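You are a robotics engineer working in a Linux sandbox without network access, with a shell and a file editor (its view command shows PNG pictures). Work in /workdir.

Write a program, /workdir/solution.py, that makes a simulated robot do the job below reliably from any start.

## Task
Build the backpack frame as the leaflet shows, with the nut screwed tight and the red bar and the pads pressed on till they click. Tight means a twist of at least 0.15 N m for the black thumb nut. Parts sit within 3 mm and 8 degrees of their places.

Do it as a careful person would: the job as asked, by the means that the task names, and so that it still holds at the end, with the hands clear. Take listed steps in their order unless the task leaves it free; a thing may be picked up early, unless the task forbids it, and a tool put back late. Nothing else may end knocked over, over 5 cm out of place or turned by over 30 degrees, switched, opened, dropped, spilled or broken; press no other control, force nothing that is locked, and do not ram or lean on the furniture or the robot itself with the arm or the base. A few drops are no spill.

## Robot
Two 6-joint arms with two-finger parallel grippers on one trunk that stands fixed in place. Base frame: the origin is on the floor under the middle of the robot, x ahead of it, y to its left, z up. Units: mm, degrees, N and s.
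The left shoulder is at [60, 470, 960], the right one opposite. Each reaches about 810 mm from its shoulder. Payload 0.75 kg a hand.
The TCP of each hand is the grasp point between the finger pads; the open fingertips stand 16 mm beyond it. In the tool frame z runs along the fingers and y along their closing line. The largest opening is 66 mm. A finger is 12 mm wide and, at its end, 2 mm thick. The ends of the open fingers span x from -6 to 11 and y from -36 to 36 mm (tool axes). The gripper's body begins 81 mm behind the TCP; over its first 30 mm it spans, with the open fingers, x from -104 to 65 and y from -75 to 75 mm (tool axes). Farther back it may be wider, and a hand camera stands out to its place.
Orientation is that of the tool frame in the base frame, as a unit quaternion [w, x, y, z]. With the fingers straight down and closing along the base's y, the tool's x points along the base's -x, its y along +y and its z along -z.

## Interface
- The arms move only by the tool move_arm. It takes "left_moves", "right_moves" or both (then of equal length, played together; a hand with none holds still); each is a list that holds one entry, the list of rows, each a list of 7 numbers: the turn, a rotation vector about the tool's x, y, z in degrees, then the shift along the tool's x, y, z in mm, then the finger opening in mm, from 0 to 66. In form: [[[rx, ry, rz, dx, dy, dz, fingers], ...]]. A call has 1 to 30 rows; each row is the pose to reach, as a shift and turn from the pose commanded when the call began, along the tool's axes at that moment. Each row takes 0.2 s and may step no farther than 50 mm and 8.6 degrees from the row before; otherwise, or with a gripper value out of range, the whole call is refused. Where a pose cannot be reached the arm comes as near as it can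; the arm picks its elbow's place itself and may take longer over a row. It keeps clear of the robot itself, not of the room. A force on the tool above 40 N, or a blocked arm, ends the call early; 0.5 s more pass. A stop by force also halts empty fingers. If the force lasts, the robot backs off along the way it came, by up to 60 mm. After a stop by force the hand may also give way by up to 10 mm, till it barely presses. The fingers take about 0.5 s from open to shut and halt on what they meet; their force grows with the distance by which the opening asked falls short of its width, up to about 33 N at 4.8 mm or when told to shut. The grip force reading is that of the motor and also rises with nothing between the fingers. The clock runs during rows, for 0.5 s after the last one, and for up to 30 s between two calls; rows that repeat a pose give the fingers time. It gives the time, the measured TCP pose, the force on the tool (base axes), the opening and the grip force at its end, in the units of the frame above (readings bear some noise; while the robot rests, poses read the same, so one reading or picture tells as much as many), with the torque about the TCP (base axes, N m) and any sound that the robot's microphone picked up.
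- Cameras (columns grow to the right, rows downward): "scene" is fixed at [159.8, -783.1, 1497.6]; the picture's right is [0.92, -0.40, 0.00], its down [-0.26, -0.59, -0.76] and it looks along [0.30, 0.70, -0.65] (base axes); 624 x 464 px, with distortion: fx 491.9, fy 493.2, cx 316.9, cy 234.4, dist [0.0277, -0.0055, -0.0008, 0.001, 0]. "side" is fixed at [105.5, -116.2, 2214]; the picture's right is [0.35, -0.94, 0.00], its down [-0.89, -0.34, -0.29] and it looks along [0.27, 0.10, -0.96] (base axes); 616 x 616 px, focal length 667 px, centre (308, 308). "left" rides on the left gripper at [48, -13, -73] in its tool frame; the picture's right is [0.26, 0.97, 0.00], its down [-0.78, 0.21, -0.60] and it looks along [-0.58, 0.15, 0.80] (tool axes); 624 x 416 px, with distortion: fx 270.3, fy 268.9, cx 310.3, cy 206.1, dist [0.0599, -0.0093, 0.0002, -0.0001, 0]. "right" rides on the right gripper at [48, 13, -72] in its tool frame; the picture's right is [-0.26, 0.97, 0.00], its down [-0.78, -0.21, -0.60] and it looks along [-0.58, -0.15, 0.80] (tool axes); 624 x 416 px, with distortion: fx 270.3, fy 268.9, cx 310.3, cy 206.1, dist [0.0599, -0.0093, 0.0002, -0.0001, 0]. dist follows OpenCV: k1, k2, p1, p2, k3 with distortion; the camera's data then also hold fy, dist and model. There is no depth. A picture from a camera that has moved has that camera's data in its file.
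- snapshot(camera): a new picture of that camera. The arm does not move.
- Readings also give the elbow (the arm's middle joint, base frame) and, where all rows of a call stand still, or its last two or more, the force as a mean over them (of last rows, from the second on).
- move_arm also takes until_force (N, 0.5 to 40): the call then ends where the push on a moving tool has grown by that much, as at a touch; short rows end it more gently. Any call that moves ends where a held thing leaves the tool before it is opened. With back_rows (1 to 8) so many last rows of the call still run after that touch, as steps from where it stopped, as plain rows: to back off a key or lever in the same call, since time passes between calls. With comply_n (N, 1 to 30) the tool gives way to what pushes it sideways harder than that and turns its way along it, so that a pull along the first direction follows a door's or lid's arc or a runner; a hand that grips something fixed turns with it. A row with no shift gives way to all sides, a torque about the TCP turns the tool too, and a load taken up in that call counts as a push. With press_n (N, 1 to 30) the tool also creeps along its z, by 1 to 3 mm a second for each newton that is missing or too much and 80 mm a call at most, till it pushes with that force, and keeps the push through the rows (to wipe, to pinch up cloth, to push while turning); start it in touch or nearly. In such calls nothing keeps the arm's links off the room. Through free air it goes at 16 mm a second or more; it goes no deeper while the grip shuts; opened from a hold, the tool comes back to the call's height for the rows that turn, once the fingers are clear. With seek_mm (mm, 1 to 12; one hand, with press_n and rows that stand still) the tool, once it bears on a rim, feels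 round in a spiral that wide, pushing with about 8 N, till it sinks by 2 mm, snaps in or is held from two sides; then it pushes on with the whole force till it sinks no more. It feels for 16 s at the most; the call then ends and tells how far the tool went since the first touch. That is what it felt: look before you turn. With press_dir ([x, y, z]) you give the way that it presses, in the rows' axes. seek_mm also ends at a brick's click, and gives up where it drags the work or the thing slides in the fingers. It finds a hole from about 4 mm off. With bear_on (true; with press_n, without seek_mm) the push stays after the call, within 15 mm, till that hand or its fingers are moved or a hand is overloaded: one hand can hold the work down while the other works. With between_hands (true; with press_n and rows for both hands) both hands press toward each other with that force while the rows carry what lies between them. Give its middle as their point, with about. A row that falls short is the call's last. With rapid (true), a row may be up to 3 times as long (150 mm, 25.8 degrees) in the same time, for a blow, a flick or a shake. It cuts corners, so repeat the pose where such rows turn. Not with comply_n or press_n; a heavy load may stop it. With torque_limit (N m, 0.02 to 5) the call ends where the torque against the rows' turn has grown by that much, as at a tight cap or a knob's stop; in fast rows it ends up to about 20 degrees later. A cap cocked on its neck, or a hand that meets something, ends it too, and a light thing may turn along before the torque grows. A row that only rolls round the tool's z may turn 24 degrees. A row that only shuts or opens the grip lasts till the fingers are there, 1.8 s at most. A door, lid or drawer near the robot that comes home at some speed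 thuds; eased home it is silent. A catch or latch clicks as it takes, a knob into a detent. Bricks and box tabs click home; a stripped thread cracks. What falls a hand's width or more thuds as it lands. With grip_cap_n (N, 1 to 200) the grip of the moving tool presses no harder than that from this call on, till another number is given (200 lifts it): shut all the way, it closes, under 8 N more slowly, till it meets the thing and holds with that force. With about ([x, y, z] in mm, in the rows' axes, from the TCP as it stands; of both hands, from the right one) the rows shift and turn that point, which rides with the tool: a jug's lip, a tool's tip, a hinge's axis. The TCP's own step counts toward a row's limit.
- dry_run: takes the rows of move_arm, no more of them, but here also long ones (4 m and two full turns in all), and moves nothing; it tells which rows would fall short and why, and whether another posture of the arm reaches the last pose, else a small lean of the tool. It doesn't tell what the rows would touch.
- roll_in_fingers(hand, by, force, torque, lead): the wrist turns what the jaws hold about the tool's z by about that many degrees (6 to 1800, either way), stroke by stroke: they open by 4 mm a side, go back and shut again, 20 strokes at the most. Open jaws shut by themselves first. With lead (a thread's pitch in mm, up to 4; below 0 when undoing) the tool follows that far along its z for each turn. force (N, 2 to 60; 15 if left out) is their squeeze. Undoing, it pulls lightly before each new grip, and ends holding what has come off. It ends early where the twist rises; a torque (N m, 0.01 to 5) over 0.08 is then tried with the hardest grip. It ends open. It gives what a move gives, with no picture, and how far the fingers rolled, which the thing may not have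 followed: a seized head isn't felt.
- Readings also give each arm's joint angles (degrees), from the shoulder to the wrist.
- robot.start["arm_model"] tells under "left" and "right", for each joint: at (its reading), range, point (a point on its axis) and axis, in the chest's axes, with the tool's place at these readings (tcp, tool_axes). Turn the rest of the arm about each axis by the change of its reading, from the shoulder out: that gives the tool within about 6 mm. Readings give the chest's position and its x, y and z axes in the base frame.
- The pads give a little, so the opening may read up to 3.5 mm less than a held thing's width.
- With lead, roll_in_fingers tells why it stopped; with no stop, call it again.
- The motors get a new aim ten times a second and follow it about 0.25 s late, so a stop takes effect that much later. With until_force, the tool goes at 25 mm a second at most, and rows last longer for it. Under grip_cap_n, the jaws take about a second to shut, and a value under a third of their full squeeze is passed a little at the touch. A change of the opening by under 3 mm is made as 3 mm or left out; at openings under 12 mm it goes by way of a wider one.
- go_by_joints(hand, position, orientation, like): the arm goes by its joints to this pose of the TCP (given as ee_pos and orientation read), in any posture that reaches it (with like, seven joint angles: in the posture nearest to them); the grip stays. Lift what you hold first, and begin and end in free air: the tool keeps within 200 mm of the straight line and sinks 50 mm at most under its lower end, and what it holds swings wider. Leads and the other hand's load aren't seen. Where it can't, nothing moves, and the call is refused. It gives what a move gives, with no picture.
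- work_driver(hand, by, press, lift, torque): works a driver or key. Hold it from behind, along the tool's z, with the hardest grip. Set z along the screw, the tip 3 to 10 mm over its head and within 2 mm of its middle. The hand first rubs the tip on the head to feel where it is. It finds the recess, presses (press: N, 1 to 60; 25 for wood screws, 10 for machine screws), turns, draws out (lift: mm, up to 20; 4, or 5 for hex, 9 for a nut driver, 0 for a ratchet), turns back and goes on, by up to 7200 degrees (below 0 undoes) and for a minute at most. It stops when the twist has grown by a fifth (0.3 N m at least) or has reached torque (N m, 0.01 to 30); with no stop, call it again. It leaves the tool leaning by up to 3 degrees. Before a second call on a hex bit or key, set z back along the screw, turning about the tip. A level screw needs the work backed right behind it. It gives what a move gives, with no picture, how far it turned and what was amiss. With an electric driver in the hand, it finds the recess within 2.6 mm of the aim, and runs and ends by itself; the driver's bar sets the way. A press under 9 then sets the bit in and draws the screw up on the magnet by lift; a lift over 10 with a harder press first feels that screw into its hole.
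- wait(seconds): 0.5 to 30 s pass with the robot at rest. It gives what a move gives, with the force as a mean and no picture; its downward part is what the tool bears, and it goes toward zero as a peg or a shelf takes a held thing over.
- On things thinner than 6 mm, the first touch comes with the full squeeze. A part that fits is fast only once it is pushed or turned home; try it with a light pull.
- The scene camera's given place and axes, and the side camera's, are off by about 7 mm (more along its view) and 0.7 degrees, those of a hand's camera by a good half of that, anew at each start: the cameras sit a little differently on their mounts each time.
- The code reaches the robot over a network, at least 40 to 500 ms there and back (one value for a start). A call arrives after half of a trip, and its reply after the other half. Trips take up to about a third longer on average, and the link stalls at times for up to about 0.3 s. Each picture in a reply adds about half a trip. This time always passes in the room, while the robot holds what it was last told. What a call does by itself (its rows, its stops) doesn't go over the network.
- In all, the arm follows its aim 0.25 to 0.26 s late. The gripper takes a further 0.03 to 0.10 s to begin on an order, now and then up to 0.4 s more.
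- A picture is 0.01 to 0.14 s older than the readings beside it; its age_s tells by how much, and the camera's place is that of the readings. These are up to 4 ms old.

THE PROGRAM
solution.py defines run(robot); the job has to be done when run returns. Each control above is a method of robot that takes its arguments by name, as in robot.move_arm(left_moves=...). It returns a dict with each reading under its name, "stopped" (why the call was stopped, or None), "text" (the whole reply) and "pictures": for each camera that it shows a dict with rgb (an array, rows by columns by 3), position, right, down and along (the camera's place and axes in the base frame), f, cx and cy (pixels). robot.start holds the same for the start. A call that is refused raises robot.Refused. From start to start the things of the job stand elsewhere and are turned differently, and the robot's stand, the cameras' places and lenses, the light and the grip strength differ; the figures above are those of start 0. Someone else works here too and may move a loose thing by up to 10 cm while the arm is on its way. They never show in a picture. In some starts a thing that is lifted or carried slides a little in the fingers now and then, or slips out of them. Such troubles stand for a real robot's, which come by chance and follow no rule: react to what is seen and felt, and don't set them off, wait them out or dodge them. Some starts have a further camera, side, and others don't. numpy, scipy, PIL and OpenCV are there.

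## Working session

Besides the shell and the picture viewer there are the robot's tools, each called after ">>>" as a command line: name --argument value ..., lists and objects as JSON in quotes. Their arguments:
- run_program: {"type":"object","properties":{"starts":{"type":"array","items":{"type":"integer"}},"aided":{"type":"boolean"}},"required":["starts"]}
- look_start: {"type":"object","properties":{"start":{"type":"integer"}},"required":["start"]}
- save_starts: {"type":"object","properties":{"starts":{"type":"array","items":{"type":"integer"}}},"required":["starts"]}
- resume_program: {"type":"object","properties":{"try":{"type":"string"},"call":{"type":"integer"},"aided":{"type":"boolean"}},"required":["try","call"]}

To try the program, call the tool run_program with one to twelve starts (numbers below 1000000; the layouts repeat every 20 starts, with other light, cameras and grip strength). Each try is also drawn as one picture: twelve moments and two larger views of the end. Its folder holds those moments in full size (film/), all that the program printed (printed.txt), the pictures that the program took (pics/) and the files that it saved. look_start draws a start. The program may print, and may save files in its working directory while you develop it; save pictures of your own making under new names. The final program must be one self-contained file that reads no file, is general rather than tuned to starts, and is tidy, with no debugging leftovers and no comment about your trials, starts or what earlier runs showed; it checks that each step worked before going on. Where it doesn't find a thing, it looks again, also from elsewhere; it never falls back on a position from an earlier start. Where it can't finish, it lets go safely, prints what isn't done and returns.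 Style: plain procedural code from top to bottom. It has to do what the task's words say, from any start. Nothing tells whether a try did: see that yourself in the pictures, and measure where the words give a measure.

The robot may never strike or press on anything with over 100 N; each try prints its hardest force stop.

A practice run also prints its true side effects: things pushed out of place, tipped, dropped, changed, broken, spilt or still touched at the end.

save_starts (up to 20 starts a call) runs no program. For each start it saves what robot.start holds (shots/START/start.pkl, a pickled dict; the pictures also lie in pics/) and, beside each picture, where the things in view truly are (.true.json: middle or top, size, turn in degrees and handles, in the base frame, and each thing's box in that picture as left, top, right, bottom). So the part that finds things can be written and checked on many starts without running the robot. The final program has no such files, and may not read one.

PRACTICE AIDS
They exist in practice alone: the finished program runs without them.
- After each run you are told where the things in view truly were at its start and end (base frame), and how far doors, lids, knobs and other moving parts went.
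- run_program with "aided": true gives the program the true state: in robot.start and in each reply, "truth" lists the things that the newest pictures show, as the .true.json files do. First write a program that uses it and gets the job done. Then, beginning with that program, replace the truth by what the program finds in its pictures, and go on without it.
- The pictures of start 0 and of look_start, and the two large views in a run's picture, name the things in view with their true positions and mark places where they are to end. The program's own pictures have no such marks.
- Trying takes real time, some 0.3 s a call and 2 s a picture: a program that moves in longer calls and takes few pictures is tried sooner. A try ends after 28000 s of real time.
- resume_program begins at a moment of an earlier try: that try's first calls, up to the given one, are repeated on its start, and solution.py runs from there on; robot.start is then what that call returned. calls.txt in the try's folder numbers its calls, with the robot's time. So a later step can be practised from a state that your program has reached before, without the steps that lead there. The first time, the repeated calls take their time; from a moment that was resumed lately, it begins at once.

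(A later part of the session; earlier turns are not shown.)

```bash
cd /workdir && cat src/10_geometry.py src/20_arms.py src/30_shapes.py
```

```text
"""Builds the backpack frame: two stays, the red bar, the hip plate, the nut and three pads.

The hand cameras find every part by fitting its outline.  The frame sheet doubles as the
target on which both arms are calibrated, and it is slid to wherever the arm at work reaches it.
Units are mm, degrees and N; poses are 4 x 4 matrices.
"""
import cv2
import numpy as np
from scipy.sparse import coo_matrix, csgraph
from scipy.spatial import ConvexHull
from scipy.spatial.transform import Rotation

UP = np.array([0.0, 0.0, 1.0])
FINGERS_DOWN = np.diag([-1.0, 1.0, -1.0])
HANDS = ("left", "right")


class Trouble(Exception):
    """The job cannot be finished."""


class Mishap(Exception):
    """A step went wrong and is worth another try."""


class Awkward(Mishap):
    """A part has to be laid down and taken anew."""


# ---------------------------------------------------------------- poses

def turn(v):
    return cv2.Rodrigues(np.radians(np.asarray(v, float)))[0]


def turn_of(R):
    return Rotation.from_matrix(R).as_rotvec(degrees=True)


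def pose(p=(0, 0, 0), R=None):
    T = np.eye(4)
    T[:3, 3] = p
    if R is not None:
        T[:3, :3] = R
    return T


def flat(x, y, z, yaw):
    return pose((x, y, z), turn((0, 0, yaw)))


def inv(T):
    return pose(-T[:3, :3].T @ T[:3, 3], T[:3, :3].T)


def apply(T, P):
    return np.asarray(P, float) @ T[:3, :3].T + T[:3, 3]


def twist(x):
    return pose(x[:3], turn(x[3:]))


def untwist(T):
    return np.r_[T[:3, 3], turn_of(T[:3, :3])]


def raised(T, height):
    return pose(height * UP) @ T


def wrap(angle, period=360):
    return (angle + period / 2) % period - period / 2


def heading(v):
    return np.degrees(np.arctan2(v[1], v[0]))


def yaw_of(T):
    return heading(T[:3, 0])


def tilt_of(T):
    return np.degrees(np.arccos(np.clip(T[2, 2], -1, 1)))


def levelled(T):
    return flat(*T[:3, 3], yaw_of(T))


def hand_pose(p, yaw, lean=0.0, toward=None):
    """Fingers down at p, the camera looking toward yaw, the fingers swung out by lean."""
    a = np.radians(yaw if toward is None else toward)
    return pose(p, turn(lean * np.array([np.sin(a), -np.cos(a), 0])) @ turn((0, 0, yaw)) @ FINGERS_DOWN)


def lean_and_yaw(T):
    """A hand's orientation as a level rotation vector after a turn about the vertical."""
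    axis = np.cross(-UP, T[:3, 2])
    size = np.linalg.norm(axis)
    lean = axis / max(size, 1e-9) * np.degrees(np.arctan2(size, -T[2, 2]))
    return lean, heading((turn(-lean) @ T[:3, :3] @ FINGERS_DOWN)[:, 0])


# ---------------------------------------------------------------- the arms' model

UPPER_ARM, FOREARM, HAND_LENGTH = 305.9, 300.0, 200.0
SHOULDER_END = 80.3      # the upper arm's farthest swing from the vertical
JOINT_GIVE = np.array([0.145, 0.145, 0.14, 0.6, 0.6, 0.6])     # degrees per N m
ARM = {}                 # per hand: what was commanded, what is read, the camera's mount, the load
WORLD = {}               # the calibration and where the things are

# The calibration vector holds, for each arm, the joints' offsets and sag, the shift and tilt of
# its foot and the error of its camera's mount; then the sheet's x, y, z and yaw.
ARM_SPREAD = np.r_[1.5, 1, 1, 2.5, 2, 2.5, 0, .05, .12, .5, .5, 0, 4, 3, 2, .3, .4, 0, .3, .3, .3, .25, .25, .2]
SHEET_AT = slice(48, 52)


def arm_slice(hand):
    return slice(0, 24) if hand == "left" else slice(24, 48)


def links(hand, q):
    """Points and axes of the six joints, and the tool's pose, for the joint angles q."""
    shoulder = ARM[hand]["shoulder"]
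    waist = turn((0, 0, q[0]))
    elbow = shoulder + UPPER_ARM * (waist @ turn((0, q[1], 0)))[:, 2]
    forearm = waist @ turn((0, q[1] + q[2], 0))
    wrist = elbow + FOREARM * forearm[:, 2]
    rolled = forearm @ turn((0, 0, q[3]))
    R = rolled @ turn((0, q[4], 0)) @ turn((0, 0, q[5]))
    points = np.array([shoulder, shoulder, elbow, wrist, wrist, wrist])
    axes = np.array([UP, waist[:, 1], waist[:, 1], forearm[:, 2], rolled[:, 1], R[:, 2]])
    return points, axes, pose(wrist + HAND_LENGTH * R[:, 2], R)


def forward(hand, q):
    return links(hand, q)[2]


def joints(hand, T):
    """Joint angles for a tool pose; out of reach, those of the stretched arm."""
    w = T[:3, 3] - HAND_LENGTH * T[:3, 2] - ARM[hand]["shoulder"]
    c = np.clip((w @ w - UPPER_ARM ** 2 - FOREARM ** 2) / (2 * UPPER_ARM * FOREARM), -1, 1)
    bend = np.degrees(np.arccos(c))
    swing = heading((w[2], np.hypot(w[0], w[1]))) - heading((UPPER_ARM + FOREARM * c, FOREARM * np.sqrt(1 - c * c)))
    M = (turn((0, 0, heading(w))) @ turn((0, swing + bend, 0))).T @ T[:3, :3]
    return np.array([heading(w), swing, bend, heading(M[:, 2]), np.degrees(np.arccos(np.clip(M[2, 2], -1, 1))),
                     heading((-M[2, 0], M[2, 1]))])


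def weight_torques(hand, q):
    points, axes, T = links(hand, q)
    masses = (((points[1] + points[2]) / 2, 0.8), ((points[2] + points[3]) / 2, 0.8), (apply(T, (-5, 0, -130)), 0.9))
    moments = np.array([[(c[1] * m, -c[0] * m, m) for c, m in masses[first:]] + [(0, 0, 0)] * first
                        for first in (0, 0, 1, 2, 2, 2)]).sum(1)
    about = moments[:, :2] - moments[:, 2:] * np.c_[points[:, 1], -points[:, 0]]
    return -0.00981 * (about * axes[:, :2]).sum(1)


def true_pose(hand, q, calibration=None):
    """Where the tool truly is when its joints read q."""
    c = (WORLD["x"] if calibration is None else calibration)[arm_slice(hand)]
    foot = pose(ARM[hand]["shoulder"])
    return foot @ twist(c[12:18]) @ inv(foot) @ forward(hand, q + c[:6] + c[6:12] * weight_torques(hand, q))


def joints_for(hand, T):
    """What the joints read when the tool truly is at T."""
    c = WORLD["x"][arm_slice(hand)]
    foot = pose(ARM[hand]["shoulder"])
    q = joints(hand, foot @ inv(twist(c[12:18])) @ inv(foot) @ T) - c[:6]
    q -= c[6:12] * weight_torques(hand, q)
    q[5] = wrap(q[5])
    return q


def mount(hand, calibration=None):
    c = (WORLD["x"] if calibration is None else calibration)[arm_slice(hand)]
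    return twist(c[18:]) @ ARM[hand]["mount"]


def tool(hand):
    return true_pose(hand, ARM[hand]["read"])


def sheet_pose(calibration=None):
    return flat(*(WORLD["x"] if calibration is None else calibration)[SHEET_AT])


def slack(hand, T):
    """Degrees that the tightest joint has to spare at T; below zero the pose is not to be used."""
    q = joints_for(hand, T)
    return min(SHOULDER_END - 2 - q[1], (q[2] - 14) / 2, (150 - q[2]) / 2, (q[4] - 15) / 2, (120 - q[4]) / 2,
               (168 - abs(q[5])) / 2, (110 - abs(q[3])) / 2)


# ---------------------------------------------------------------- moving

def quaternion_pose(p, q):
    return pose(p, Rotation.from_quat([q[1], q[2], q[3], q[0]]).as_matrix())


def note(reply):
    """Keeps a reply's readings."""
    for hand in HANDS:
        arm = ARM[hand]
        arm["read"] = joints(hand, quaternion_pose(reply[hand + "_ee_pos"], reply[hand + "_orientation"]))
        arm["width"] = reply[hand + "_gripper_width"]
        arm["torque"] = np.array(reply[hand + "_wrist_torque"])
    WORLD["heard"] += str(reply.get("heard") or "")


def trail(hand, q, way):
    """How far joints that came from the direction way (+1 or -1) rest from their command."""
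    load = weight_torques(hand, q)
    sag = np.array([0, 0.14, 0.13, 0.6, 0, 0]) * load
    return sag - way * np.array([0.14, 0.03 + 0.1 * abs(load[1]), 0.42, 0.18, 0.25, 0.2])


def send(robot, hand, commands, opening=None, rest=1):
    """Runs the arm through joint commands."""
    arm = ARM[hand]
    if opening is not None:
        arm["opening"] = float(opening)
    commands = [within_limits(q) for q in list(commands) + [commands[-1]] * rest]
    for first in range(0, len(commands), 30):
        part = commands[first:first + 30]
        start = inv(forward(hand, arm["command"]))
        steps = [untwist(start @ forward(hand, q)) for q in part]
        rows = [[*map(float, s[3:]), *map(float, s[:3]), arm["opening"]] for s in steps]
        reply = robot.move_arm(**{hand + "_moves": [rows]})
        note(reply)
        arm.update(command=part[-1], lost=bool(reply["stopped"]) or "out of reach" in reply["text"])
        if arm["holds"] and arm["width"] < arm["holds"]["gripped"] - 4:
            raise Mishap(f"the {arm['holds']['name']} slipped out of the fingers")
        if arm["lost"]:
            raise Mishap(f"the {hand} arm stopped short")


def anchor(robot, hand):
    """After a stop, gives the arm an absolute command where it stands, so that its command is known again."""
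    arm = ARM[hand]
    if not arm["lost"]:
        return
    q = within_limits(arm["read"] - trail(hand, arm["read"], np.zeros(6)))
    T = forward(hand, q)
    x, y, z, w = Rotation.from_matrix(T[:3, :3]).as_quat()
    try:
        note(robot.go_by_joints(hand=hand, position=T[:3, 3].tolist(), orientation=[w, x, y, z]))
    except robot.Refused:
        q = arm["read"]
    arm.update(command=q, way=np.zeros(6), lost=False)


def within_limits(q):
    return np.clip(q, (-170, -80, 7, -170, 3, -173), (170, SHOULDER_END, 165, 170, 124, 173))


def path(hand, goal, step):
    """Poses on the way to the true pose goal: the wrist goes straight, the yaw the way the joint allows."""
    start, q0, q1 = tool(hand), ARM[hand]["read"], joints_for(hand, goal)
    (lean0, yaw0), (lean1, yaw1) = lean_and_yaw(start), lean_and_yaw(goal)
    expected = (q1[0] - q0[0]) - (q1[5] - q0[5])
    spin = expected + wrap(yaw1 - yaw0 - expected)
    wrist0, wrist1 = (T[:3, 3] - HAND_LENGTH * T[:3, 2] for T in (start, goal))
    span = max(np.linalg.norm(goal[:3, 3] - start[:3, 3]), np.linalg.norm(wrist1 - wrist0))
    count = int(max(span / step, (abs(spin) + np.linalg.norm(lean1 - lean0)) / min(6, step / 2))) + 1
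    out = []
    for t in np.arange(1, count + 1) / count:
        R = turn(lean0 + t * (lean1 - lean0)) @ turn((0, 0, yaw0 + t * spin)) @ FINGERS_DOWN
        p = wrist0 + t * (wrist1 - wrist0) + HAND_LENGTH * R[:, 2]
        p[2] = start[2, 3] + t * (goal[2, 3] - start[2, 3])
        out.append(pose(p, R))
    return out


def follow(robot, hand, poses, opening=None):
    """Leads the tool through these true poses, with each joint's sag and friction allowed for."""
    arm = ARM[hand]
    begin, way = arm["read"], arm["way"]
    extra = (begin - arm["command"] - trail(hand, begin, way)) * np.abs(way)
    extreme, commands = begin, []
    for q in (joints_for(hand, T) for T in poses):
        going = np.abs(q - extreme) > 0.06
        way = np.where(going, np.sign(q - extreme), way)
        extreme = np.where(going, q, extreme)
        kept = np.clip(extra, -0.8, 0.8) * np.clip(1.2 - np.abs(q - begin) / 12, 0, 1) * (way == arm["way"])
        commands.append(q - trail(hand, q, way) - kept)
    arm["way"] = way
    send(robot, hand, commands, opening)


def move(robot, hand, goal, step=25.0, opening=None):
    anchor(robot, hand)
    follow(robot, hand, path(hand, goal, step), opening)


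def miss_of(hand, goal, point=(0, 0, 0), onward=-UP):
    """How far a point of the tool is from where it should be, across and along onward, and the turn in degrees."""
    now = tool(hand)
    d = apply(now, point) - apply(goal, point)
    return np.linalg.norm(np.cross(d, onward)), d @ onward, np.linalg.norm(turn_of(now[:3, :3] @ goal[:3, :3].T))


def settle(robot, hand, goal, side=0.8, point=(0, 0, 0), onward=-UP, opening=None):
    """Runs up to a near goal again and again, every joint from the side it will go on from, till it is met."""
    arm = ARM[hand]
    anchor(robot, hand)
    q, back = joints_for(hand, goal), joints_for(hand, pose(-7 * onward) @ goal)
    if np.abs(back - arm["read"]).max() > 4:
        move(robot, hand, pose(-7 * onward) @ goal, 8, opening)
    way = np.where(q >= back, 1.0, -1.0)
    back -= way * np.array([0.2, 0.2, 0.3, 0.4, 0.4, 0.4])
    behind = trail(hand, q, way)
    for stroke in range(14):
        send(robot, hand, [back - trail(hand, q, -way)] * 2 + list(np.linspace(back, q, 4) - behind), opening)
        arm["way"] = way
        across, along, angle = miss_of(hand, goal, point, onward)
        if across < side + 0.08 * stroke and abs(along) < 1.2 + 0.25 * stroke and angle < 0.8 + 0.05 * stroke:
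            return
        behind += (arm["read"] - q) * (0.8 if stroke == 0 else 0.35)


def go_on(robot, hand, start, goal, step=3.0):
    """Carries a settled command on from start to goal; as no joint turns back, the tool keeps its line."""
    change = joints_for(hand, goal) - joints_for(hand, start)
    count = int(np.linalg.norm((goal - start)[:3, 3]) / step) + 1
    send(robot, hand, ARM[hand]["command"] + np.outer(np.arange(1, count + 1) / count, change))


def bearing_down(hand, force):
    """What to add to the joint commands so that the soft arm presses straight down with this force."""
    points, axes, T = links(hand, ARM[hand]["read"])
    return JOINT_GIVE * (np.cross(axes, T[:3, 3] - points) @ (-force * UP)) / 1000


def set_fingers(robot, hand, opening):
    anchor(robot, hand)
    send(robot, hand, [ARM[hand]["command"]], opening)
    return ARM[hand]["width"]

# ---------------------------------------------------------------- shapes

def ring(a, b, r, z, at=(0, 0)):
    """Corners of a rounded a x b rectangle at height z."""
    arc = np.radians(np.linspace(0, 90, 7)) if r > 0 else np.zeros(1)
    corners = [np.c_[sx * (a / 2 - r) + r * np.cos(arc + k * np.pi / 2), sy * (b / 2 - r) + r * np.sin(arc + k * np.pi / 2)]
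               for k, (sx, sy) in enumerate(((1, 1), (-1, 1), (-1, -1), (1, -1)))]
    return np.c_[np.vstack(corners) + at, np.full(4 * len(arc), z)]


def disc(d, z, at=(0, 0), n=24):
    w = np.arange(n) * 2 * np.pi / n
    return np.c_[at[0] + d / 2 * np.cos(w), at[1] + d / 2 * np.sin(w), np.full(n, z)]


def solid(look, *rings, unseen=None):
    """A convex piece; look names the contrast at its outline, unseen picks edges that show none."""
    V = np.vstack(rings)
    hull = ConvexHull(V)
    faces = hull.equations[:, :3]
    pairs = [(np.delete(tri, k), faces[[i, j]]) for i, (tri, beside) in enumerate(zip(hull.simplices, hull.neighbors))
             for k, j in enumerate(beside) if j > i and faces[i] @ faces[j] < 0.99999]
    ends, normals = np.array([p[0] for p in pairs]), np.array([p[1] for p in pairs])
    keep = ~unseen(V[ends]) if unseen else np.ones(len(ends), bool)
    return dict(look=look, V=V, ends=ends[keep], normals=normals[keep], planes=np.unique(hull.equations.round(5), axis=0))


def box(look, a, b, low, high, at=(0, 0), r=0, unseen=None):
    return solid(look, ring(a, b, r, low, at), ring(a, b, r, high, at), unseen=unseen)


def mark(look, V):
    """A flat figure on a top face."""
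    V = np.asarray(V, float)
    ends = np.c_[np.arange(len(V)), np.roll(np.arange(len(V)), -1)]
    ends = ends[np.linalg.norm(V[ends[:, 1]] - V[ends[:, 0]], axis=1) > 1e-6]
    out = np.cross(V[ends[:, 1]] - V[ends[:, 0]], UP)
    return dict(look=look, V=V, ends=ends, out=out / np.linalg.norm(out, axis=1, keepdims=True))


def sheet_shape():
    """Origin in the middle of the top face, x toward the pegs."""
    def sill(E):
        return (np.abs(E[:, :, 2]).max(1) < 0.01) & (np.abs(E[:, 0, 0] - E[:, 1, 0]) < 0.01)

    shape = [mark("light", ring(300, 180, 22, 0)), box("dark", 7.6, 29.9, 0, 6.9, (-18, 0)),
             solid("dark", disc(32, 0, (-82, 0)), disc(32, 13.1, (-82, 0))),
             solid(None, disc(17, 13, (-82, 0), 8), disc(9, 28, (-82, 0), 8))]
    for s in (-1, 1):
        peg = (122, 28 * s)
        shape += [box("dark", 28.9, 19.3, 0, 15, (-126.6, 62 * s), unseen=sill),
                  box("dark", 21.8, 19.3, 0, 15, (11, 62 * s), unseen=sill), box("dark", 29.9, 7.6, 0, 6.9, (62, 27 * s)),
                  solid("dark", disc(6.9, 0, peg, 12), disc(6.9, 9.6, peg, 12), disc(4.8, 11, peg, 12))]
    return shape


def finger(opening, side, back):
    """Corners of one finger from its tip to the tool's z = back."""
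    tip = np.array([[-1.67, 0, 15.7], [8.28, 0, 15.7], [8.28, 1.78, 15.7], [-1.67, 1.78, 15.7]])
    far = np.array([[-14.21, 3.42, -20], [15.52, 3.42, -20], [15.52, 17.19, -20], [-14.21, 17.19, -20]])
    return (np.vstack([tip, tip + (15.7 - back) / 35.7 * (far - tip)]) + (0, opening / 2, 0)) * (1, side, 1)


def knuckle(opening, side):
    a = np.radians(np.arange(-30, 121, 15))
    x, z = np.r_[13.5 + 15 * np.cos(a), 22.5, -15, -15], np.r_[-52.5 + 15 * np.sin(a), -75, -75, -52.5]
    return np.vstack([np.c_[x, np.full(len(x), side * (opening / 2 + y)), z] for y in (14, 26)])


def stay_shape():
    rings = [disc(d, x, (0, 5), 16)[:, [2, 0, 1]] for d, x in ((6.8, -125), (9.55, -121.8), (9.55, 121.8), (6.8, 125))]
    return [solid("copper", *rings)]


def bar_shape():
    """The arrow points along -y."""
    top = np.vstack([ring(155.8, 33.9, 0, 16)[:2], ring(155.8, 33.9, 4.5, 16)[14:]])
    return [mark("red", top), mark("white", [(0, -10.6, 16), (15.9, 9.9, 16), (-15.9, 9.9, 16)]), box(None, 154, 32, 0, 15.9)]


def plate_shape():
    slots = [mark("hole", ring(6.25, 26, 0, 5, (x, 0))) for x in (-66, 66)]
    return [box("teal", 169.3, 47.5, 0, 5, r=18), mark("hole", ring(15.3, 15.3, 0, 5))] + slots


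def nut_shape():
    return [solid("black", disc(25.1, 0.3), disc(25.1, 10.7), disc(23, 11.7)), mark("dark", disc(8.5, 11.7, n=12))]


def pad(a, b, height, r, edge):
    """What all pads share, with the shape and the top face for these measures."""
    levels = ((1.9, 0), (0, 2.8), (0, height - edge), (0.3 * edge, height - 0.3 * edge), (edge, height))
    return dict(shape=[solid("foam", *[ring(a - 2 * inset, b - 2 * inset, r - inset, z) for inset, z in levels])],
                top=mark("darker", ring(a - 0.3 * edge, b - 0.3 * edge, r - 0.15 * edge, height - edge / 2)),
                corner=10, colour="dark", hand="left", lies=747)


# Each kind of part has its origin in the middle of its underside and x along its length.
# lies: the usual height of the underside; tips: how far above the underside the fingertips take it.
KINDS = {
    "stay": dict(shape=stay_shape(), size=(250, 10, 10), corner=0, colour="copper", count=2, hand="right", lies=756, tips=1.5),
    "bar": dict(shape=bar_shape(), size=(156, 34, 16), corner=2, colour="red", count=1, hand="left", lies=747, tips=5),
    "plate": dict(shape=plate_shape(), size=(170, 48, 5), corner=18, colour="teal", count=1, hand="left", lies=755, tips=-3),
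    "lumbar pad": dict(pad(73.8, 46.0, 21.6, 10.0, 3.4), size=(74, 46, 22), count=1, tips=6),
    "shoulder pad": dict(pad(65.3, 31.3, 17.4, 9.5, 2.3), size=(66, 32, 18), count=2, tips=5),
    "nut": dict(shape=nut_shape(), size=(25, 25, 12), corner=12.5, colour="dark", count=1, hand="left", lies=746, tips=3.5),
}
# The turn of a round part about its own axis cannot be seen.
UNSEEN_TURN = {"stay": 3, "nut": 5}
SHEET = dict(shape=sheet_shape(), size=(300, 180, 3), corner=22, colour="sheet", lies=740)
```

```bash
cd /workdir && cat src/40_vision.py src/45_maps.py src/50_looking.py
```

```text
# ---------------------------------------------------------------- fitting outlines in pictures

# Mixes of red, green and blue that are higher inside a piece than around it.
CONTRAST = dict(dark=[(-.33, -.33, -.33)], darker=[(-.6, -.6, -.6)], light=[(1, 0, 0)], white=[(0, 1, 0)], red=[(1, -1.3, 0)],
                teal=[(-1.1, 0, 1)], hole=[(1, -.5, -.5), (0, -.5, -.5)], copper=[(1, 0, -1.4)],
                foam=[(0, -.6, .3), (1.6, -2.4, .8), (-1.1, 0, 1.1)], black=[(0, -1, 0), (1, -1, 0), (-.7, 0, .7)])
CONTRAST["near foam"] = CONTRAST["foam"] + [(-.6, -.6, -.6), (.6, .6, .6)]     # close up, the fuzzy rim may be the lighter side


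def project(view, P):
    x, y = P[..., 0] / P[..., 2], P[..., 1] / P[..., 2]
    k1, k2, p1, p2, k3 = view["dist"]
    r = np.minimum(x * x + y * y, 3.0)
    g = 1 + r * (k1 + r * (k2 + r * k3))
    return np.stack([view["f"] * (x * g + 2 * p1 * x * y + p2 * (r + 2 * x * x)) + view["cx"],
                     view["fy"] * (y * g + p1 * (r + 2 * y * y) + 2 * p2 * x * y) + view["cy"]], -1)


def in_sight(view, C):
    """Pixels of the camera-frame points C, and which of them are in the picture and clear of the fingers."""
    uv = project(view, np.maximum(C, (-np.inf, -np.inf, 1)))
    height, width = view["hidden"].shape
    u, v = np.clip(uv[..., 0] + 0.5, 0, width - 1).astype(int), np.clip(uv[..., 1] + 0.5, 0, height - 1).astype(int)
    return uv, (C[..., 2] > 20) & ~view["hidden"][v, u], (v, u)


def hidden_by_fingers(view, camera_on_tool, opening):
    mask = np.zeros(view["rgb"].shape[:2], np.uint8)
    t = np.linspace(0, 1, 12)[:, None, None, None]
    for V in [finger(opening, s, -72) for s in (-1, 1)] + [knuckle(opening, s) for s in (-1, 1)]:
        C = apply(inv(camera_on_tool), (V[:, None] * t + V[None] * (1 - t)).reshape(-1, 3))
        cv2.fillConvexPoly(mask, cv2.convexHull(project(view, C[C[:, 2] > 3]).round().astype(np.int32)), 1)
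    return cv2.dilate(mask, cv2.getStructuringElement(cv2.MORPH_ELLIPSE, (9, 9))) > 0


def view_of(picture, gains=(1, 1, 1)):
    view = dict(picture, dist=np.array(picture.get("dist", np.zeros(5)), float), fy=picture.get("fy", picture["f"]))
    axes = np.array([picture["right"], picture["down"], picture["along"]]).T
    view["told"] = pose(picture["position"], Rotation.from_matrix(axes).as_matrix())
    colour = picture["rgb"].astype(np.float32) * np.float32(gains)
    view["colour"] = colour / np.float32(np.percentile(colour[::4, ::4].mean(2), 90))
    view["hidden"] = np.pad(np.zeros(np.subtract(colour.shape[:2], 8), bool), 4, constant_values=True)
    return view


def entry(piece, eye, P):
    """Where the rays from eye to P (at 1) enter a convex piece; inf where they miss it."""
    a = piece["planes"][:, :3] @ eye + piece["planes"][:, 3]
    b = (P - eye) @ piece["planes"][:, :3].T
    t = -a / np.where(b == 0, 1e-12, b)
    first, last = np.where(b < 0, t, 0).max(1), np.where(b >= 0, t, np.inf).min(1)
    return np.where(first < last, first, np.inf)


def outline(view, shape, T, others=(), gap=5.0):
    """Samples of the visible outline of a shape at T; others are (shape, pose) that may hide it. Camera frame."""
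    eye, rows = inv(T)[:3, 3], []
    for k, piece in enumerate(shape):
        E = piece["V"][piece["ends"]]
        if "planes" in piece:
            facing = ((eye - E[:, 0])[:, None] * piece["normals"]).sum(2)
            edges, out = np.flatnonzero(facing[:, 0] * facing[:, 1] < 0), piece["normals"].sum(1)
        else:
            edges, out = np.flatnonzero(eye[2] > E[:, 0, 2]), piece["out"]
        if piece["look"] is None or not len(edges):
            continue
        E, C = E[edges], apply(T, E[edges])
        z = np.maximum(C[..., 2], 25)
        length = np.minimum(np.linalg.norm(C[:, 0, :2] / z[:, :1] - C[:, 1, :2] / z[:, 1:], axis=1) * view["f"], 900)
        n = np.maximum(np.round(length / gap), 1).astype(int)
        i = np.repeat(np.arange(len(E)), n)
        t = (np.arange(len(i)) - (np.cumsum(n) - n)[i] + 0.5) / n[i]
        t = t * z[i, 0] / (t * z[i, 0] + (1 - t) * z[i, 1])
        d = E[i, 1] - E[i, 0]
        rows.append(np.c_[E[i, 0] + t[:, None] * d, d, out[edges][i], np.minimum(length / n / gap, 1)[i], np.full(len(i), k)])
    S = np.vstack(rows)
    S = S[in_sight(view, apply(T, S[:, :3]))[1]]
    P, d, owner = S[:, :3], S[:, 3:6] / np.linalg.norm(S[:, 3:6], axis=1, keepdims=True), S[:, 10].astype(int)
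    C, looks = apply(T, P), np.array([str(piece["look"]) for piece in shape])[owner]
    aside = np.cross(d, P - eye)
    aside *= np.sign((aside * S[:, 6:9]).sum(1, keepdims=True)) / (np.linalg.norm(aside, axis=1, keepdims=True) + 1e-9)
    aside *= C[:, 2:] * 2.5 / view["f"]
    clear = np.ones(len(S), bool)
    for k, piece in enumerate(shape):
        if "planes" in piece:
            t = entry(piece, eye, P + aside)
            clear &= (owner == k) | ~((t < 0.98) | np.isfinite(t) & (looks == piece["look"]))
    for other, where in others:
        X = inv(where) @ T
        for piece in other:
            if "planes" in piece:
                t = entry(piece, apply(X, eye), apply(X, np.vstack([P + aside, P - aside]))).reshape(2, -1).min(0)
                clear &= ~((t < 1) | np.isfinite(t) & (looks == piece["look"]))
    uv = project(view, C)
    normal = (project(view, apply(T, P + 0.1 * d)) - uv)[:, ::-1] * (1, -1)
    normal /= np.linalg.norm(normal, axis=1, keepdims=True) + 1e-12
    normal *= np.sign((normal * (project(view, apply(T, P + aside)) - uv)).sum(1, keepdims=True))
    return dict(P=P[clear], uv=uv[clear], normal=normal[clear], weight=S[clear, 9], look=looks[clear])


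def slopes(view, o, reach):
    """The fall of contrast along each sample's normal, in half pixels up to reach either way."""
    s = np.arange(-reach - 2, reach + 2.01, 0.5)
    along = o["normal"][:, ::-1] * (-1, 1)
    uv = o["uv"][:, None] + s[:, None] * o["normal"][:, None]
    colour = sum(cv2.remap(view["colour"], np.float32(uv + k * along[:, None]), None, cv2.INTER_LINEAR,
                           borderMode=cv2.BORDER_REPLICATE) for k in (-1, 0, 1))
    fall = (colour[:, :-4] + colour[:, 1:-3] - colour[:, 3:-1] - colour[:, 4:]) / 6
    g = np.zeros(fall.shape[:2], np.float32)
    for look in set(o["look"]):
        g[o["look"] == look] = (fall[o["look"] == look] @ np.transpose(CONTRAST[look])).max(2)
    return s[2:-2], g


def find_edges(view, o, reach):
    """Each sample's distance to the nearest good edge, in pixels, and how clear that edge is."""
    s, g = slopes(view, o, reach)
    peak = np.zeros_like(g)
    peak[:, 1:-1] = np.where((g[:, 1:-1] >= g[:, :-2]) & (g[:, 1:-1] > g[:, 2:]), g[:, 1:-1], 0)
    k = np.clip(np.argmax(np.sqrt(np.maximum(peak, 0)) * np.exp(-0.5 * (s / reach) ** 2), 1), 1, len(s) - 2)
    i = np.arange(len(k))
    a, b, c = g[i, k - 1], g[i, k], g[i, k + 1]
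    return s[k] + 0.25 * np.clip((a - c) / np.minimum(a - 2 * b + c, -1e-9), -1, 1), np.clip((peak[i, k] - 0.02) / 0.06, 0, 1)


def jacobian(view, o, T, x):
    """Pixels along the normals per unit of the twist x, for a shape at T @ twist(x)."""
    base = project(view, apply(T @ twist(x), o["P"]))
    return np.array([((project(view, apply(T @ twist(x + d), o["P"])) - base) * o["normal"]).sum(1)
                     for d in 0.01 * np.eye(6)]).T / 0.01


def rough_twists(view, shape, T, spread, others, keep):
    """The most promising twists, found by trying many against blurred edges."""
    o = outline(view, shape, T, others, gap=7)
    if len(o["P"]) < 8:
        return []
    J, root, rng = jacobian(view, o, T, np.zeros(6)), np.linalg.cholesky(spread), np.random.default_rng(0)
    J = J @ root
    s, g = slopes(view, o, int(np.clip(2.5 * np.linalg.norm(J, axis=1).max(), 6, 70)))
    X = rng.normal(size=(1500, 6))
    for blur, scatter in ((5, 0.35), (3, 0.15), (2, 0.07), (1, 0)):
        soft = cv2.GaussianBlur(cv2.dilate(np.clip(g, 0, 0.2), np.ones((1, 2 * blur + 1))), (0, 1), blur * 1.5)
        k = np.clip(np.round((X @ J.T - s[0]) * 2).astype(int), 0, len(s) - 1)
        best = X[np.argsort(0.001 * (X ** 2).sum(1) - soft[np.arange(len(g)), k] @ o["weight"] / o["weight"].sum())[:25]]
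        X = np.repeat(best, 60, 0) + rng.normal(size=X.shape) * scatter * rng.random((len(X), 1))
    return list(best[:keep] @ root.T)


def refine(view, shape, T, spread, others, x):
    prior = np.linalg.inv(spread)
    for reach in (8, 5, 3, 2, 2):
        o = outline(view, shape, T @ twist(x), others)
        if len(o["P"]) < 8:
            return None
        (off, clear), J, step = find_edges(view, o, reach), jacobian(view, o, T, x), np.zeros(6)
        for scale in (reach, reach / 2, reach / 3, reach / 3):
            w = clear * o["weight"] / (1 + ((off - J @ step) / scale) ** 2) ** 2 / (reach / 2) ** 2
            information = J.T @ (w[:, None] * J) + prior
            step = np.linalg.solve(information, J.T @ (w * off) - prior @ x)
        x = x + step
    met = (np.abs(off - J @ step) < 1.0) * clear * o["weight"]
    return dict(T=T @ twist(x), x=x, met=met.sum(), share=met.sum() / o["weight"].sum(), surprise=x @ prior @ x,
                spread=np.linalg.inv(information))


def fit(view, shape, T, spread, others=(), tries=2):
    """The shape's pose in the camera frame near T, given the covariance spread of its twist; None if out of sight."""
    starts = [np.zeros(6)] + rough_twists(view, shape, T, spread, others, tries)
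    found = [f for f in (refine(view, shape, T, spread, others, x) for x in starts) if f]
    return max(found, key=lambda f: f["met"] * f["share"] - 0.3 * f["surprise"], default=None)


def spread_of(*deviations):
    return np.diag(np.square(deviations, dtype=float))


def carried(spread, T):
    """The covariance of a twist in one frame, seen as a twist of the frame T within it."""
    A = np.array([untwist(inv(T) @ twist(d) @ T) for d in 0.001 * np.eye(6)]).T / 0.001
    return A @ spread @ A.T


# ---------------------------------------------------------------- the table seen from above

CELL, MAP_CORNER, MAP_SIZE = 2.0, np.array([200.0, -760.0]), (350, 760)
MAP_XY = np.stack(np.meshgrid(*map(np.arange, MAP_SIZE), indexing="ij"), -1) * CELL + MAP_CORNER
TABLE, BOARD = 740.0, 8.0    # the height of the mat, and the thickness of the boards on it
MAT_HUE = (-0.37, -0.18)     # log(red / green) and log(blue / green) where the sheet is grey


def hues(colour):
    light = np.log(cv2.GaussianBlur(colour, (0, 0), 0.8) + 0.01)
    return light[..., 0] - light[..., 1], light[..., 2] - light[..., 1]


def white_balance(view, fingers):
    """The gains that give the mat its usual hue; the grey fingers tell roughly what it looks like in this camera."""
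    hue, light = np.dstack(hues(view["colour"])), view["colour"].mean(2)
    expected = np.median(hue[smoothed(fingers, cv2.MORPH_ERODE, 15) & (light < 0.45)], 0) + (-0.4, -0.15)
    mat = (np.abs(hue - expected) < (0.2, 0.2)).all(2) & (light > 0.25)
    a, b = MAT_HUE - (np.median(hue[mat], 0) if mat.sum() > 2000 else expected)
    return np.exp([a, 0, b])


def classes(view):
    """For each colour, a picture that is 1 where it shows."""
    if "classes" not in view:
        a, b = hues(view["colour"])
        mat = (a > -0.6) & (a < -0.16) & (b > -0.35) & (b < -0.04)
        wood = (a > 0.08) & (a < 0.34) & (b > -0.46) & (b < -0.15)
        light = view["colour"].mean(2)
        ground = light[(mat | wood) & ~view["hidden"]]
        light = light / (np.percentile(ground, 65) if len(ground) > 3000 else 0.6)
        grey = np.hypot(a - 0.01, b - 0.02) < 0.15
        copper = cv2.morphologyEx(np.uint8((a > 0.1) & (a < 0.75) & (b < -0.5)), cv2.MORPH_CLOSE, np.ones((7, 7)))
        dark = grey & (light < 1.4) | (light < 0.33) & (np.abs(a) < 0.5) & ~mat
        view["classes"] = dict(mat=mat, wood=wood & (light > 0.5), ground=mat | wood, sheet=grey & (light > 1.05), copper=copper,
                               red=(a > 0.6) & (b > -0.25), teal=(a < -0.6) & (b > -0.12), dark=dark, darker=dark & (light < 0.95))
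    return view["classes"]


def from_above(view, colour, z):
    """The maps of where a view shows the level z, and of where it shows that colour there."""
    T = np.float32(inv(camera(view)) @ pose((0, 0, z)))
    _, seen, pixels = in_sight(view, np.float32(MAP_XY) @ T[:3, :2].T + T[:3, 3])
    return np.uint8([seen, seen & classes(view)[colour][pixels]])


def agreed(views, colour, levels, share, unseen):
    """The map of where more than that share of the views show a colour; unseen stands where none shows anything."""
    seen, shown = sum(from_above(view, colour, z) for view in views for z in levels)
    return np.where(seen > 0, shown > share * seen, unseen)


def footprint(kind, T, grow=0.0):
    a, b, _ = kind["size"]
    return apply(T, ring(a + 2 * grow, b + 2 * grow, max(kind["corner"] + grow, 0), 0))[:, :2]


def painted(outlines):
    """A map that is set inside the convex outlines."""
    image = np.zeros(MAP_SIZE, np.uint8)
    for points in outlines:
        cells = np.round((np.asarray(points)[:, :2] - MAP_CORNER) / CELL)[:, ::-1].astype(np.int32)
        cv2.fillConvexPoly(image, cv2.convexHull(cells), 1)
    return image > 0


def at_cells(image, xy):
    cells = np.clip(np.round((xy - MAP_CORNER) / CELL).astype(int), 0, np.subtract(MAP_SIZE, 1))
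    return image[cells[..., 0], cells[..., 1]]


def likely_places(views, kind, taken, count):
    """Flat poses at which a kind's footprint best matches its colour, away from the outlines taken."""
    a, b, height = kind["size"]
    levels = [kind["lies"] + height * share for share in ((0.3, 0.7) if height > 10 else (0.8,))]
    sheet, shown = painted([] if kind is SHEET else [footprint(SHEET, sheet_pose())]), agreed(views, kind["colour"], levels, 0.7, 0.3)
    if kind["colour"] == "dark":
        shown = np.where(sheet, agreed(views, "darker", levels, 0.7, 0.3), shown)
    shown = np.float32(np.where(painted(taken), 0, shown))
    bare = np.maximum(agreed(views, "ground", levels, 0.3, 0.5), sheet)
    crowded = np.float32(np.maximum(shown, 0.7 - 0.7 * bare))
    reach = int(np.hypot(a, b) / 2 / CELL) + 8
    x, y = np.mgrid[-reach:reach + 1, -reach:reach + 1] * CELL
    best, best_yaw = np.full(MAP_SIZE, -1.0), np.zeros(MAP_SIZE)
    for yaw in np.arange(0, 180, 180 if a == b else np.clip(np.degrees(0.5 * b / a), 2, 8)):
        c, s, r = np.cos(np.radians(yaw)), np.sin(np.radians(yaw)), kind["corner"]
        out = np.hypot(np.maximum(np.abs(c * x + s * y) - a / 2 + r, 0), np.maximum(np.abs(c * y - s * x) - b / 2 + r, 0)) - r
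        inside, around = out <= 0, (out > 3) & (out < 11)
        score = cv2.filter2D(shown, -1, np.float32(inside / inside.sum())) - cv2.filter2D(crowded, -1, np.float32(around / around.sum()))
        best, best_yaw = np.maximum(score, best), np.where(score > best, yaw, best_yaw)
    best[np.linalg.norm(MAP_XY - ARM[views[0]["hand"]]["shoulder"][:2], axis=2) > 800] = -1
    places = []
    while len(places) < count and best.max() > 0.3:
        cell = np.unravel_index(best.argmax(), MAP_SIZE)
        places.append(flat(*MAP_XY[cell], kind["lies"], best_yaw[cell]))
        best[painted([footprint(kind, places[-1], min(8, 0.3 * b))])] = -1
    return places


def smoothed(image, operation, size):
    return cv2.morphologyEx(np.uint8(image), operation, cv2.getStructuringElement(cv2.MORPH_ELLIPSE, (size, size))) > 0


def patches(image, least):
    """The points of each connected patch of at least that area."""
    count, labels = cv2.connectedComponents(np.uint8(image))
    return [MAP_XY[labels == k] for k in range(1, count) if (labels == k).sum() * CELL ** 2 >= least]


def room_in(image):
    """For each cell, how far it is to the nearest set one."""
    return CELL * cv2.distanceTransform(np.uint8(~image), cv2.DIST_L2, 5)


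def map_table(views):
    """Maps the mat, the boards on it, and whatever else a sliding sheet would hit."""
    green = agreed(views, "mat", [TABLE], 0.3, 0.5)
    mat = painted([np.vstack(patches(smoothed(green == 1, cv2.MORPH_OPEN, 7), 4000))])
    wood = smoothed(agreed(views, "wood", [TABLE + BOARD], 0.5, 0), cv2.MORPH_OPEN, 5) & (room_in(~mat) > 16)
    boards = painted([cv2.boxPoints(cv2.minAreaRect(np.float32(points))) for points in patches(smoothed(wood, cv2.MORPH_CLOSE, 31), 8000)])
    movable = painted([footprint(SHEET, sheet_pose(), 12)] + [footprint(part, part["pose"], 14) for part in WORLD["parts"]])
    behind = MAP_XY[..., 0] > sheet_pose()[0, 3]
    other = smoothed(np.where(behind, green < 1, (green == 0) & (room_in(~mat) > 8)) & ~movable, cv2.MORPH_OPEN, 9)
    WORLD.update({"mat": mat, "by boards": room_in(boards) < 6, "fixed": boards | other,
                  "room aloft": room_in(other & mat & (room_in(boards) > 25))})


# ---------------------------------------------------------------- cameras and calibration

def set_up(robot):
    start = robot.start
    WORLD.update(x=np.zeros(52), P=spread_of(*ARM_SPREAD, *ARM_SPREAD, 0, 0, 1, 0), parts=[], views=[], heard="")
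    for hand in HANDS:
        shoulder = np.round(start["chest position"]) + start["arm_model"][hand]["point"][1]
        ARM[hand] = dict(shoulder=shoulder, opening=66.0, lost=True, way=np.zeros(6), holds=None)
    note(start)
    for hand in HANDS:
        arm, view = ARM[hand], view_of(start["pictures"][hand])
        arm["mount"] = arm["told mount"] = inv(forward(hand, arm["read"])) @ view["told"]
        find_mount(hand, start["pictures"][hand])
        arm["gains"] = white_balance(view, hidden_by_fingers(view, arm["mount"], arm["width"]))


def find_mount(hand, picture):
    """Finds the camera's place on the hand from the open fingers in its picture."""
    arm = ARM[hand]
    tips = [solid("dark", finger(arm["width"], s, -20), unseen=lambda E: E[:, :, 2].max(1) < 0) for s in (-1, 1)]
    told = inv(arm["told mount"])
    found = fit(view_of(picture), tips, told, carried(spread_of(3.5, 3.5, 7, 0.4, 0.4, 0.4), told), tries=5)
    if found and found["met"] > arm.get("mount met", 20):
        arm.update({"mount": inv(found["T"]), "mount met": found["met"]})


def view_from(hand, picture):
    arm = ARM[hand]
    view = view_of(picture, arm["gains"])
    view.update(hand=hand, q=arm["read"])
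    view["hidden"] |= hidden_by_fingers(view, arm["mount"], arm["width"])
    return view


def look(robot, hand):
    return view_from(hand, robot.snapshot(camera=hand)["pictures"][hand])


def camera(view, calibration=None):
    return true_pose(view["hand"], view["q"], calibration) @ mount(view["hand"], calibration)


def doubt_sheet(shift, angle):
    """The sheet may have slid by about so much."""
    WORLD["P"][SHEET_AT, SHEET_AT] += spread_of(shift, shift, 0.05, angle)


def fit_sheet(view):
    """Fits the sheet where the calibration expects it, without adopting the result."""
    x = WORLD["x"]
    T = inv(camera(view)) @ sheet_pose()
    J = np.zeros((6, 52))
    for k in np.r_[arm_slice(view["hand"]), SHEET_AT]:
        d = x + 0.001 * np.eye(52)[k]
        J[:, k] = untwist(inv(T) @ inv(camera(view, d)) @ sheet_pose(d)) / 0.001
    spread = J @ WORLD["P"] @ J.T + carried(spread_of(0.25, 0.25, 0.25, 0.08, 0.08, 0.08), T)
    found = fit(view, SHEET["shape"], T, spread, in_the_way(view), tries=3)
    return found and dict(found, gain=WORLD["P"] @ J.T @ np.linalg.inv(spread), before=spread)


def adopt_sheet(found, least=30):
    """A Kalman step on both the arm's calibration and the sheet's place."""
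    if not found or found["share"] < 0.6 or found["met"] < least:
        return False
    WORLD["x"] += found["gain"] @ found["x"]
    WORLD["P"] -= found["gain"] @ (found["before"] - found["spread"]) @ found["gain"].T
    WORLD["P"] = (WORLD["P"] + WORLD["P"].T) / 2
    return True


def place_of(part):
    if part["state"] == "held":
        return tool(part["hand"]) @ part["pose"]
    return sheet_pose() @ part["pose"] if part["state"] == "fitted" else part["pose"]


def in_the_way(view, but=SHEET):
    """The other things that may hide an outline, in the camera's frame."""
    things = [(part["shape"], place_of(part)) for part in WORLD["parts"] if part is not but]
    if but is not SHEET:
        things.append((SHEET["shape"], sheet_pose()))
    return [(shape, inv(camera(view)) @ T) for shape, T in things]


def on_sheet(part):
    return (np.abs((inv(sheet_pose()) @ place_of(part))[:2, 3]) < (150, 90)).all()


def guise(part):
    """The outlines by which a part shows best: over the light sheet a pad's sides fade and its top stands out."""
    if "top" in part and part["state"] != "loose":
        return [dict(part["shape"][0], look="near foam"), part["top"]]
    return [part["top"]] if "top" in part and on_sheet(part) else part["shape"]


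def fit_part(view, part, tries=3):
    """Fits a part where it is expected, without adopting the result."""
    T = inv(camera(view)) @ place_of(part)
    seen = np.arange(6) != UNSEEN_TURN.get(part["name"])
    part["spread"] = part["spread"] * np.outer(seen, seen)
    own = part["state"] == "held" and part["hand"] == view["hand"]
    spread = part["spread"] + carried(spread_of(0.4, 0.4, 0.4, 0.12, 0.12, 0.12), T) * (0.01 if own else 1)
    found = fit(view, guise(part), T, spread, in_the_way(view, part), tries)
    return found and dict(found, gain=part["spread"] @ np.linalg.inv(spread), before=spread)


def adopt_part(part, found, share=0.6):
    if not found or found["share"] < share or found["met"] < 8:
        return False
    part["pose"] = part["pose"] @ twist(found["gain"] @ found["x"])
    part["spread"] = part["spread"] - found["gain"] @ (found["before"] - found["spread"]) @ found["gain"].T
    part["spread"] += spread_of(0.3, 0.3, 0.3, 0.6, 0.6, 0.3)
    return True


def coverage(view, kind, T):
    """The share of a thing's rim that a view shows."""
    a, b, height = kind["size"]
    t = np.linspace(-0.5, 0.5, 7)[:, None]
    rim = np.vstack([t * (a, 0, 0) + (0, s * b / 2, height) for s in (-1, 1)] + [t * (0, b, 0) + (s * a / 2, 0, height) for s in (-1, 1)])
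    return in_sight(view, apply(inv(camera(view)) @ T, rim))[1].mean()


def find_sheet(view):
    """Searches a whole view for the sheet, either way round."""
    x, P, found = WORLD["x"].copy(), WORLD["P"].copy(), []
    for T in likely_places([view], SHEET, [], 3):
        for yaw in (yaw_of(T), yaw_of(T) + 180):
            WORLD.update(x=np.r_[x[:48], T[0, 3], T[1, 3], x[50] or 743, wrap(yaw)], P=P.copy())
            doubt_sheet(15, 5)
            f = fit_sheet(view)
            if f and f["share"] > 0.8 and f["met"] > 70:
                found.append((f, WORLD["x"], WORLD["P"]))
    f, WORLD["x"], WORLD["P"] = max(found, key=lambda c: c[0]["met"], default=(None, x, P))
    return adopt_sheet(f)


def find_parts(views, names):
    """Searches the views for the parts of these kinds that are still missing; returns places that deserve a closer look."""
    doubtful = []
    for fallen in (False, True):
        for name in lacking(names) if views else ():
            kind = KINDS[name]
            if fallen:     # down from its stand, or on top of another part
                kind = dict(kind, lies=TABLE + (1 if kind["lies"] > 750 else 23))
            found, places = [], likely_places(views, kind, known_patches(kind["colour"]), missing(name) + 3)
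            for T in places:
                ways = [confirmed(views, name, T @ posture) for posture in postures(name)]
                found += sorted(filter(None, ways), key=lambda part: -part["score"])[:1]
            for part in sorted(found, key=lambda part: -part["score"]):
                if missing(name) and vacant(kind, part["pose"]):
                    WORLD["parts"].append(part)
            doubtful += [(name, T[:3, 3]) for T in places if vacant(kind, T)][:missing(name)]
    return doubtful


def postures(name):
    """A part may lean steeply on an edge, the nut to any side; the bar may lie either way round."""
    centre = pose((0, 0, KINDS[name]["size"][2] / 2))
    tilts = [(0, 0)] + [(28, 0), (-28, 0)] * (name not in ("stay", "plate")) + [(0, 28), (0, -28)] * (name == "nut")
    return [flat(0, 0, 0, yaw) @ centre @ pose(R=turn((*tilt, 0))) @ inv(centre)
            for tilt in tilts for yaw in ((0, 180) if name == "bar" else (0,))]


def missing(name):
    return KINDS[name]["count"] - sum(part["name"] == name for part in WORLD["parts"])


def lacking(names):
    return [name for name in KINDS if name in names and missing(name)]


def known_patches(colour):
    """The outlines of the known things that show this colour from above."""
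    outlines = [footprint(part, place_of(part), 2) for part in WORLD["parts"] if part["colour"] == colour]
    covered = painted([footprint(part, place_of(part)) for part in WORLD["parts"] if part["state"] == "fitted" and part["name"] != "stay"])
    fittings = [apply(sheet_pose(), piece["V"]) for piece in SHEET["shape"][1:] if colour == "dark"]
    return outlines + [V for V in fittings if not at_cells(covered, V[:, :2]).all()]


def vacant(kind, T):
    return all(np.linalg.norm((place_of(part) - T)[:2, 3]) > 16 for part in WORLD["parts"] if part["colour"] == kind["colour"])


def loosely(kind, doubt):
    """The spread of a part whose rim may be off by about so much anywhere."""
    pitch, roll = np.degrees(np.array([2.25, 1.75]) * doubt / kind["size"][:2])
    return spread_of(doubt, doubt, doubt, roll, pitch, pitch)


def confirmed(views, name, T):
    """A loose part near T if its outline shows there in the best views, else None."""
    kind = KINDS[name]
    part = dict(kind, name=name, state="loose", pose=T, spread=loosely(kind, 4))
    met, shown = 0.0, 6.0
    for view in sorted(views, key=lambda view: np.linalg.norm((camera(view) - T)[:3, 3]) / 600 - coverage(view, kind, T))[:3]:
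        found = coverage(view, kind, T) > (0.35 if met else 0.55) and fit_part(view, part)
        if found:
            adopt_part(part, found)
            met, shown = met + found["met"], shown + found["met"] / max(found["share"], 0.01)
    part["score"] = met / shown
    return part if part["score"] > 0.62 else None
```

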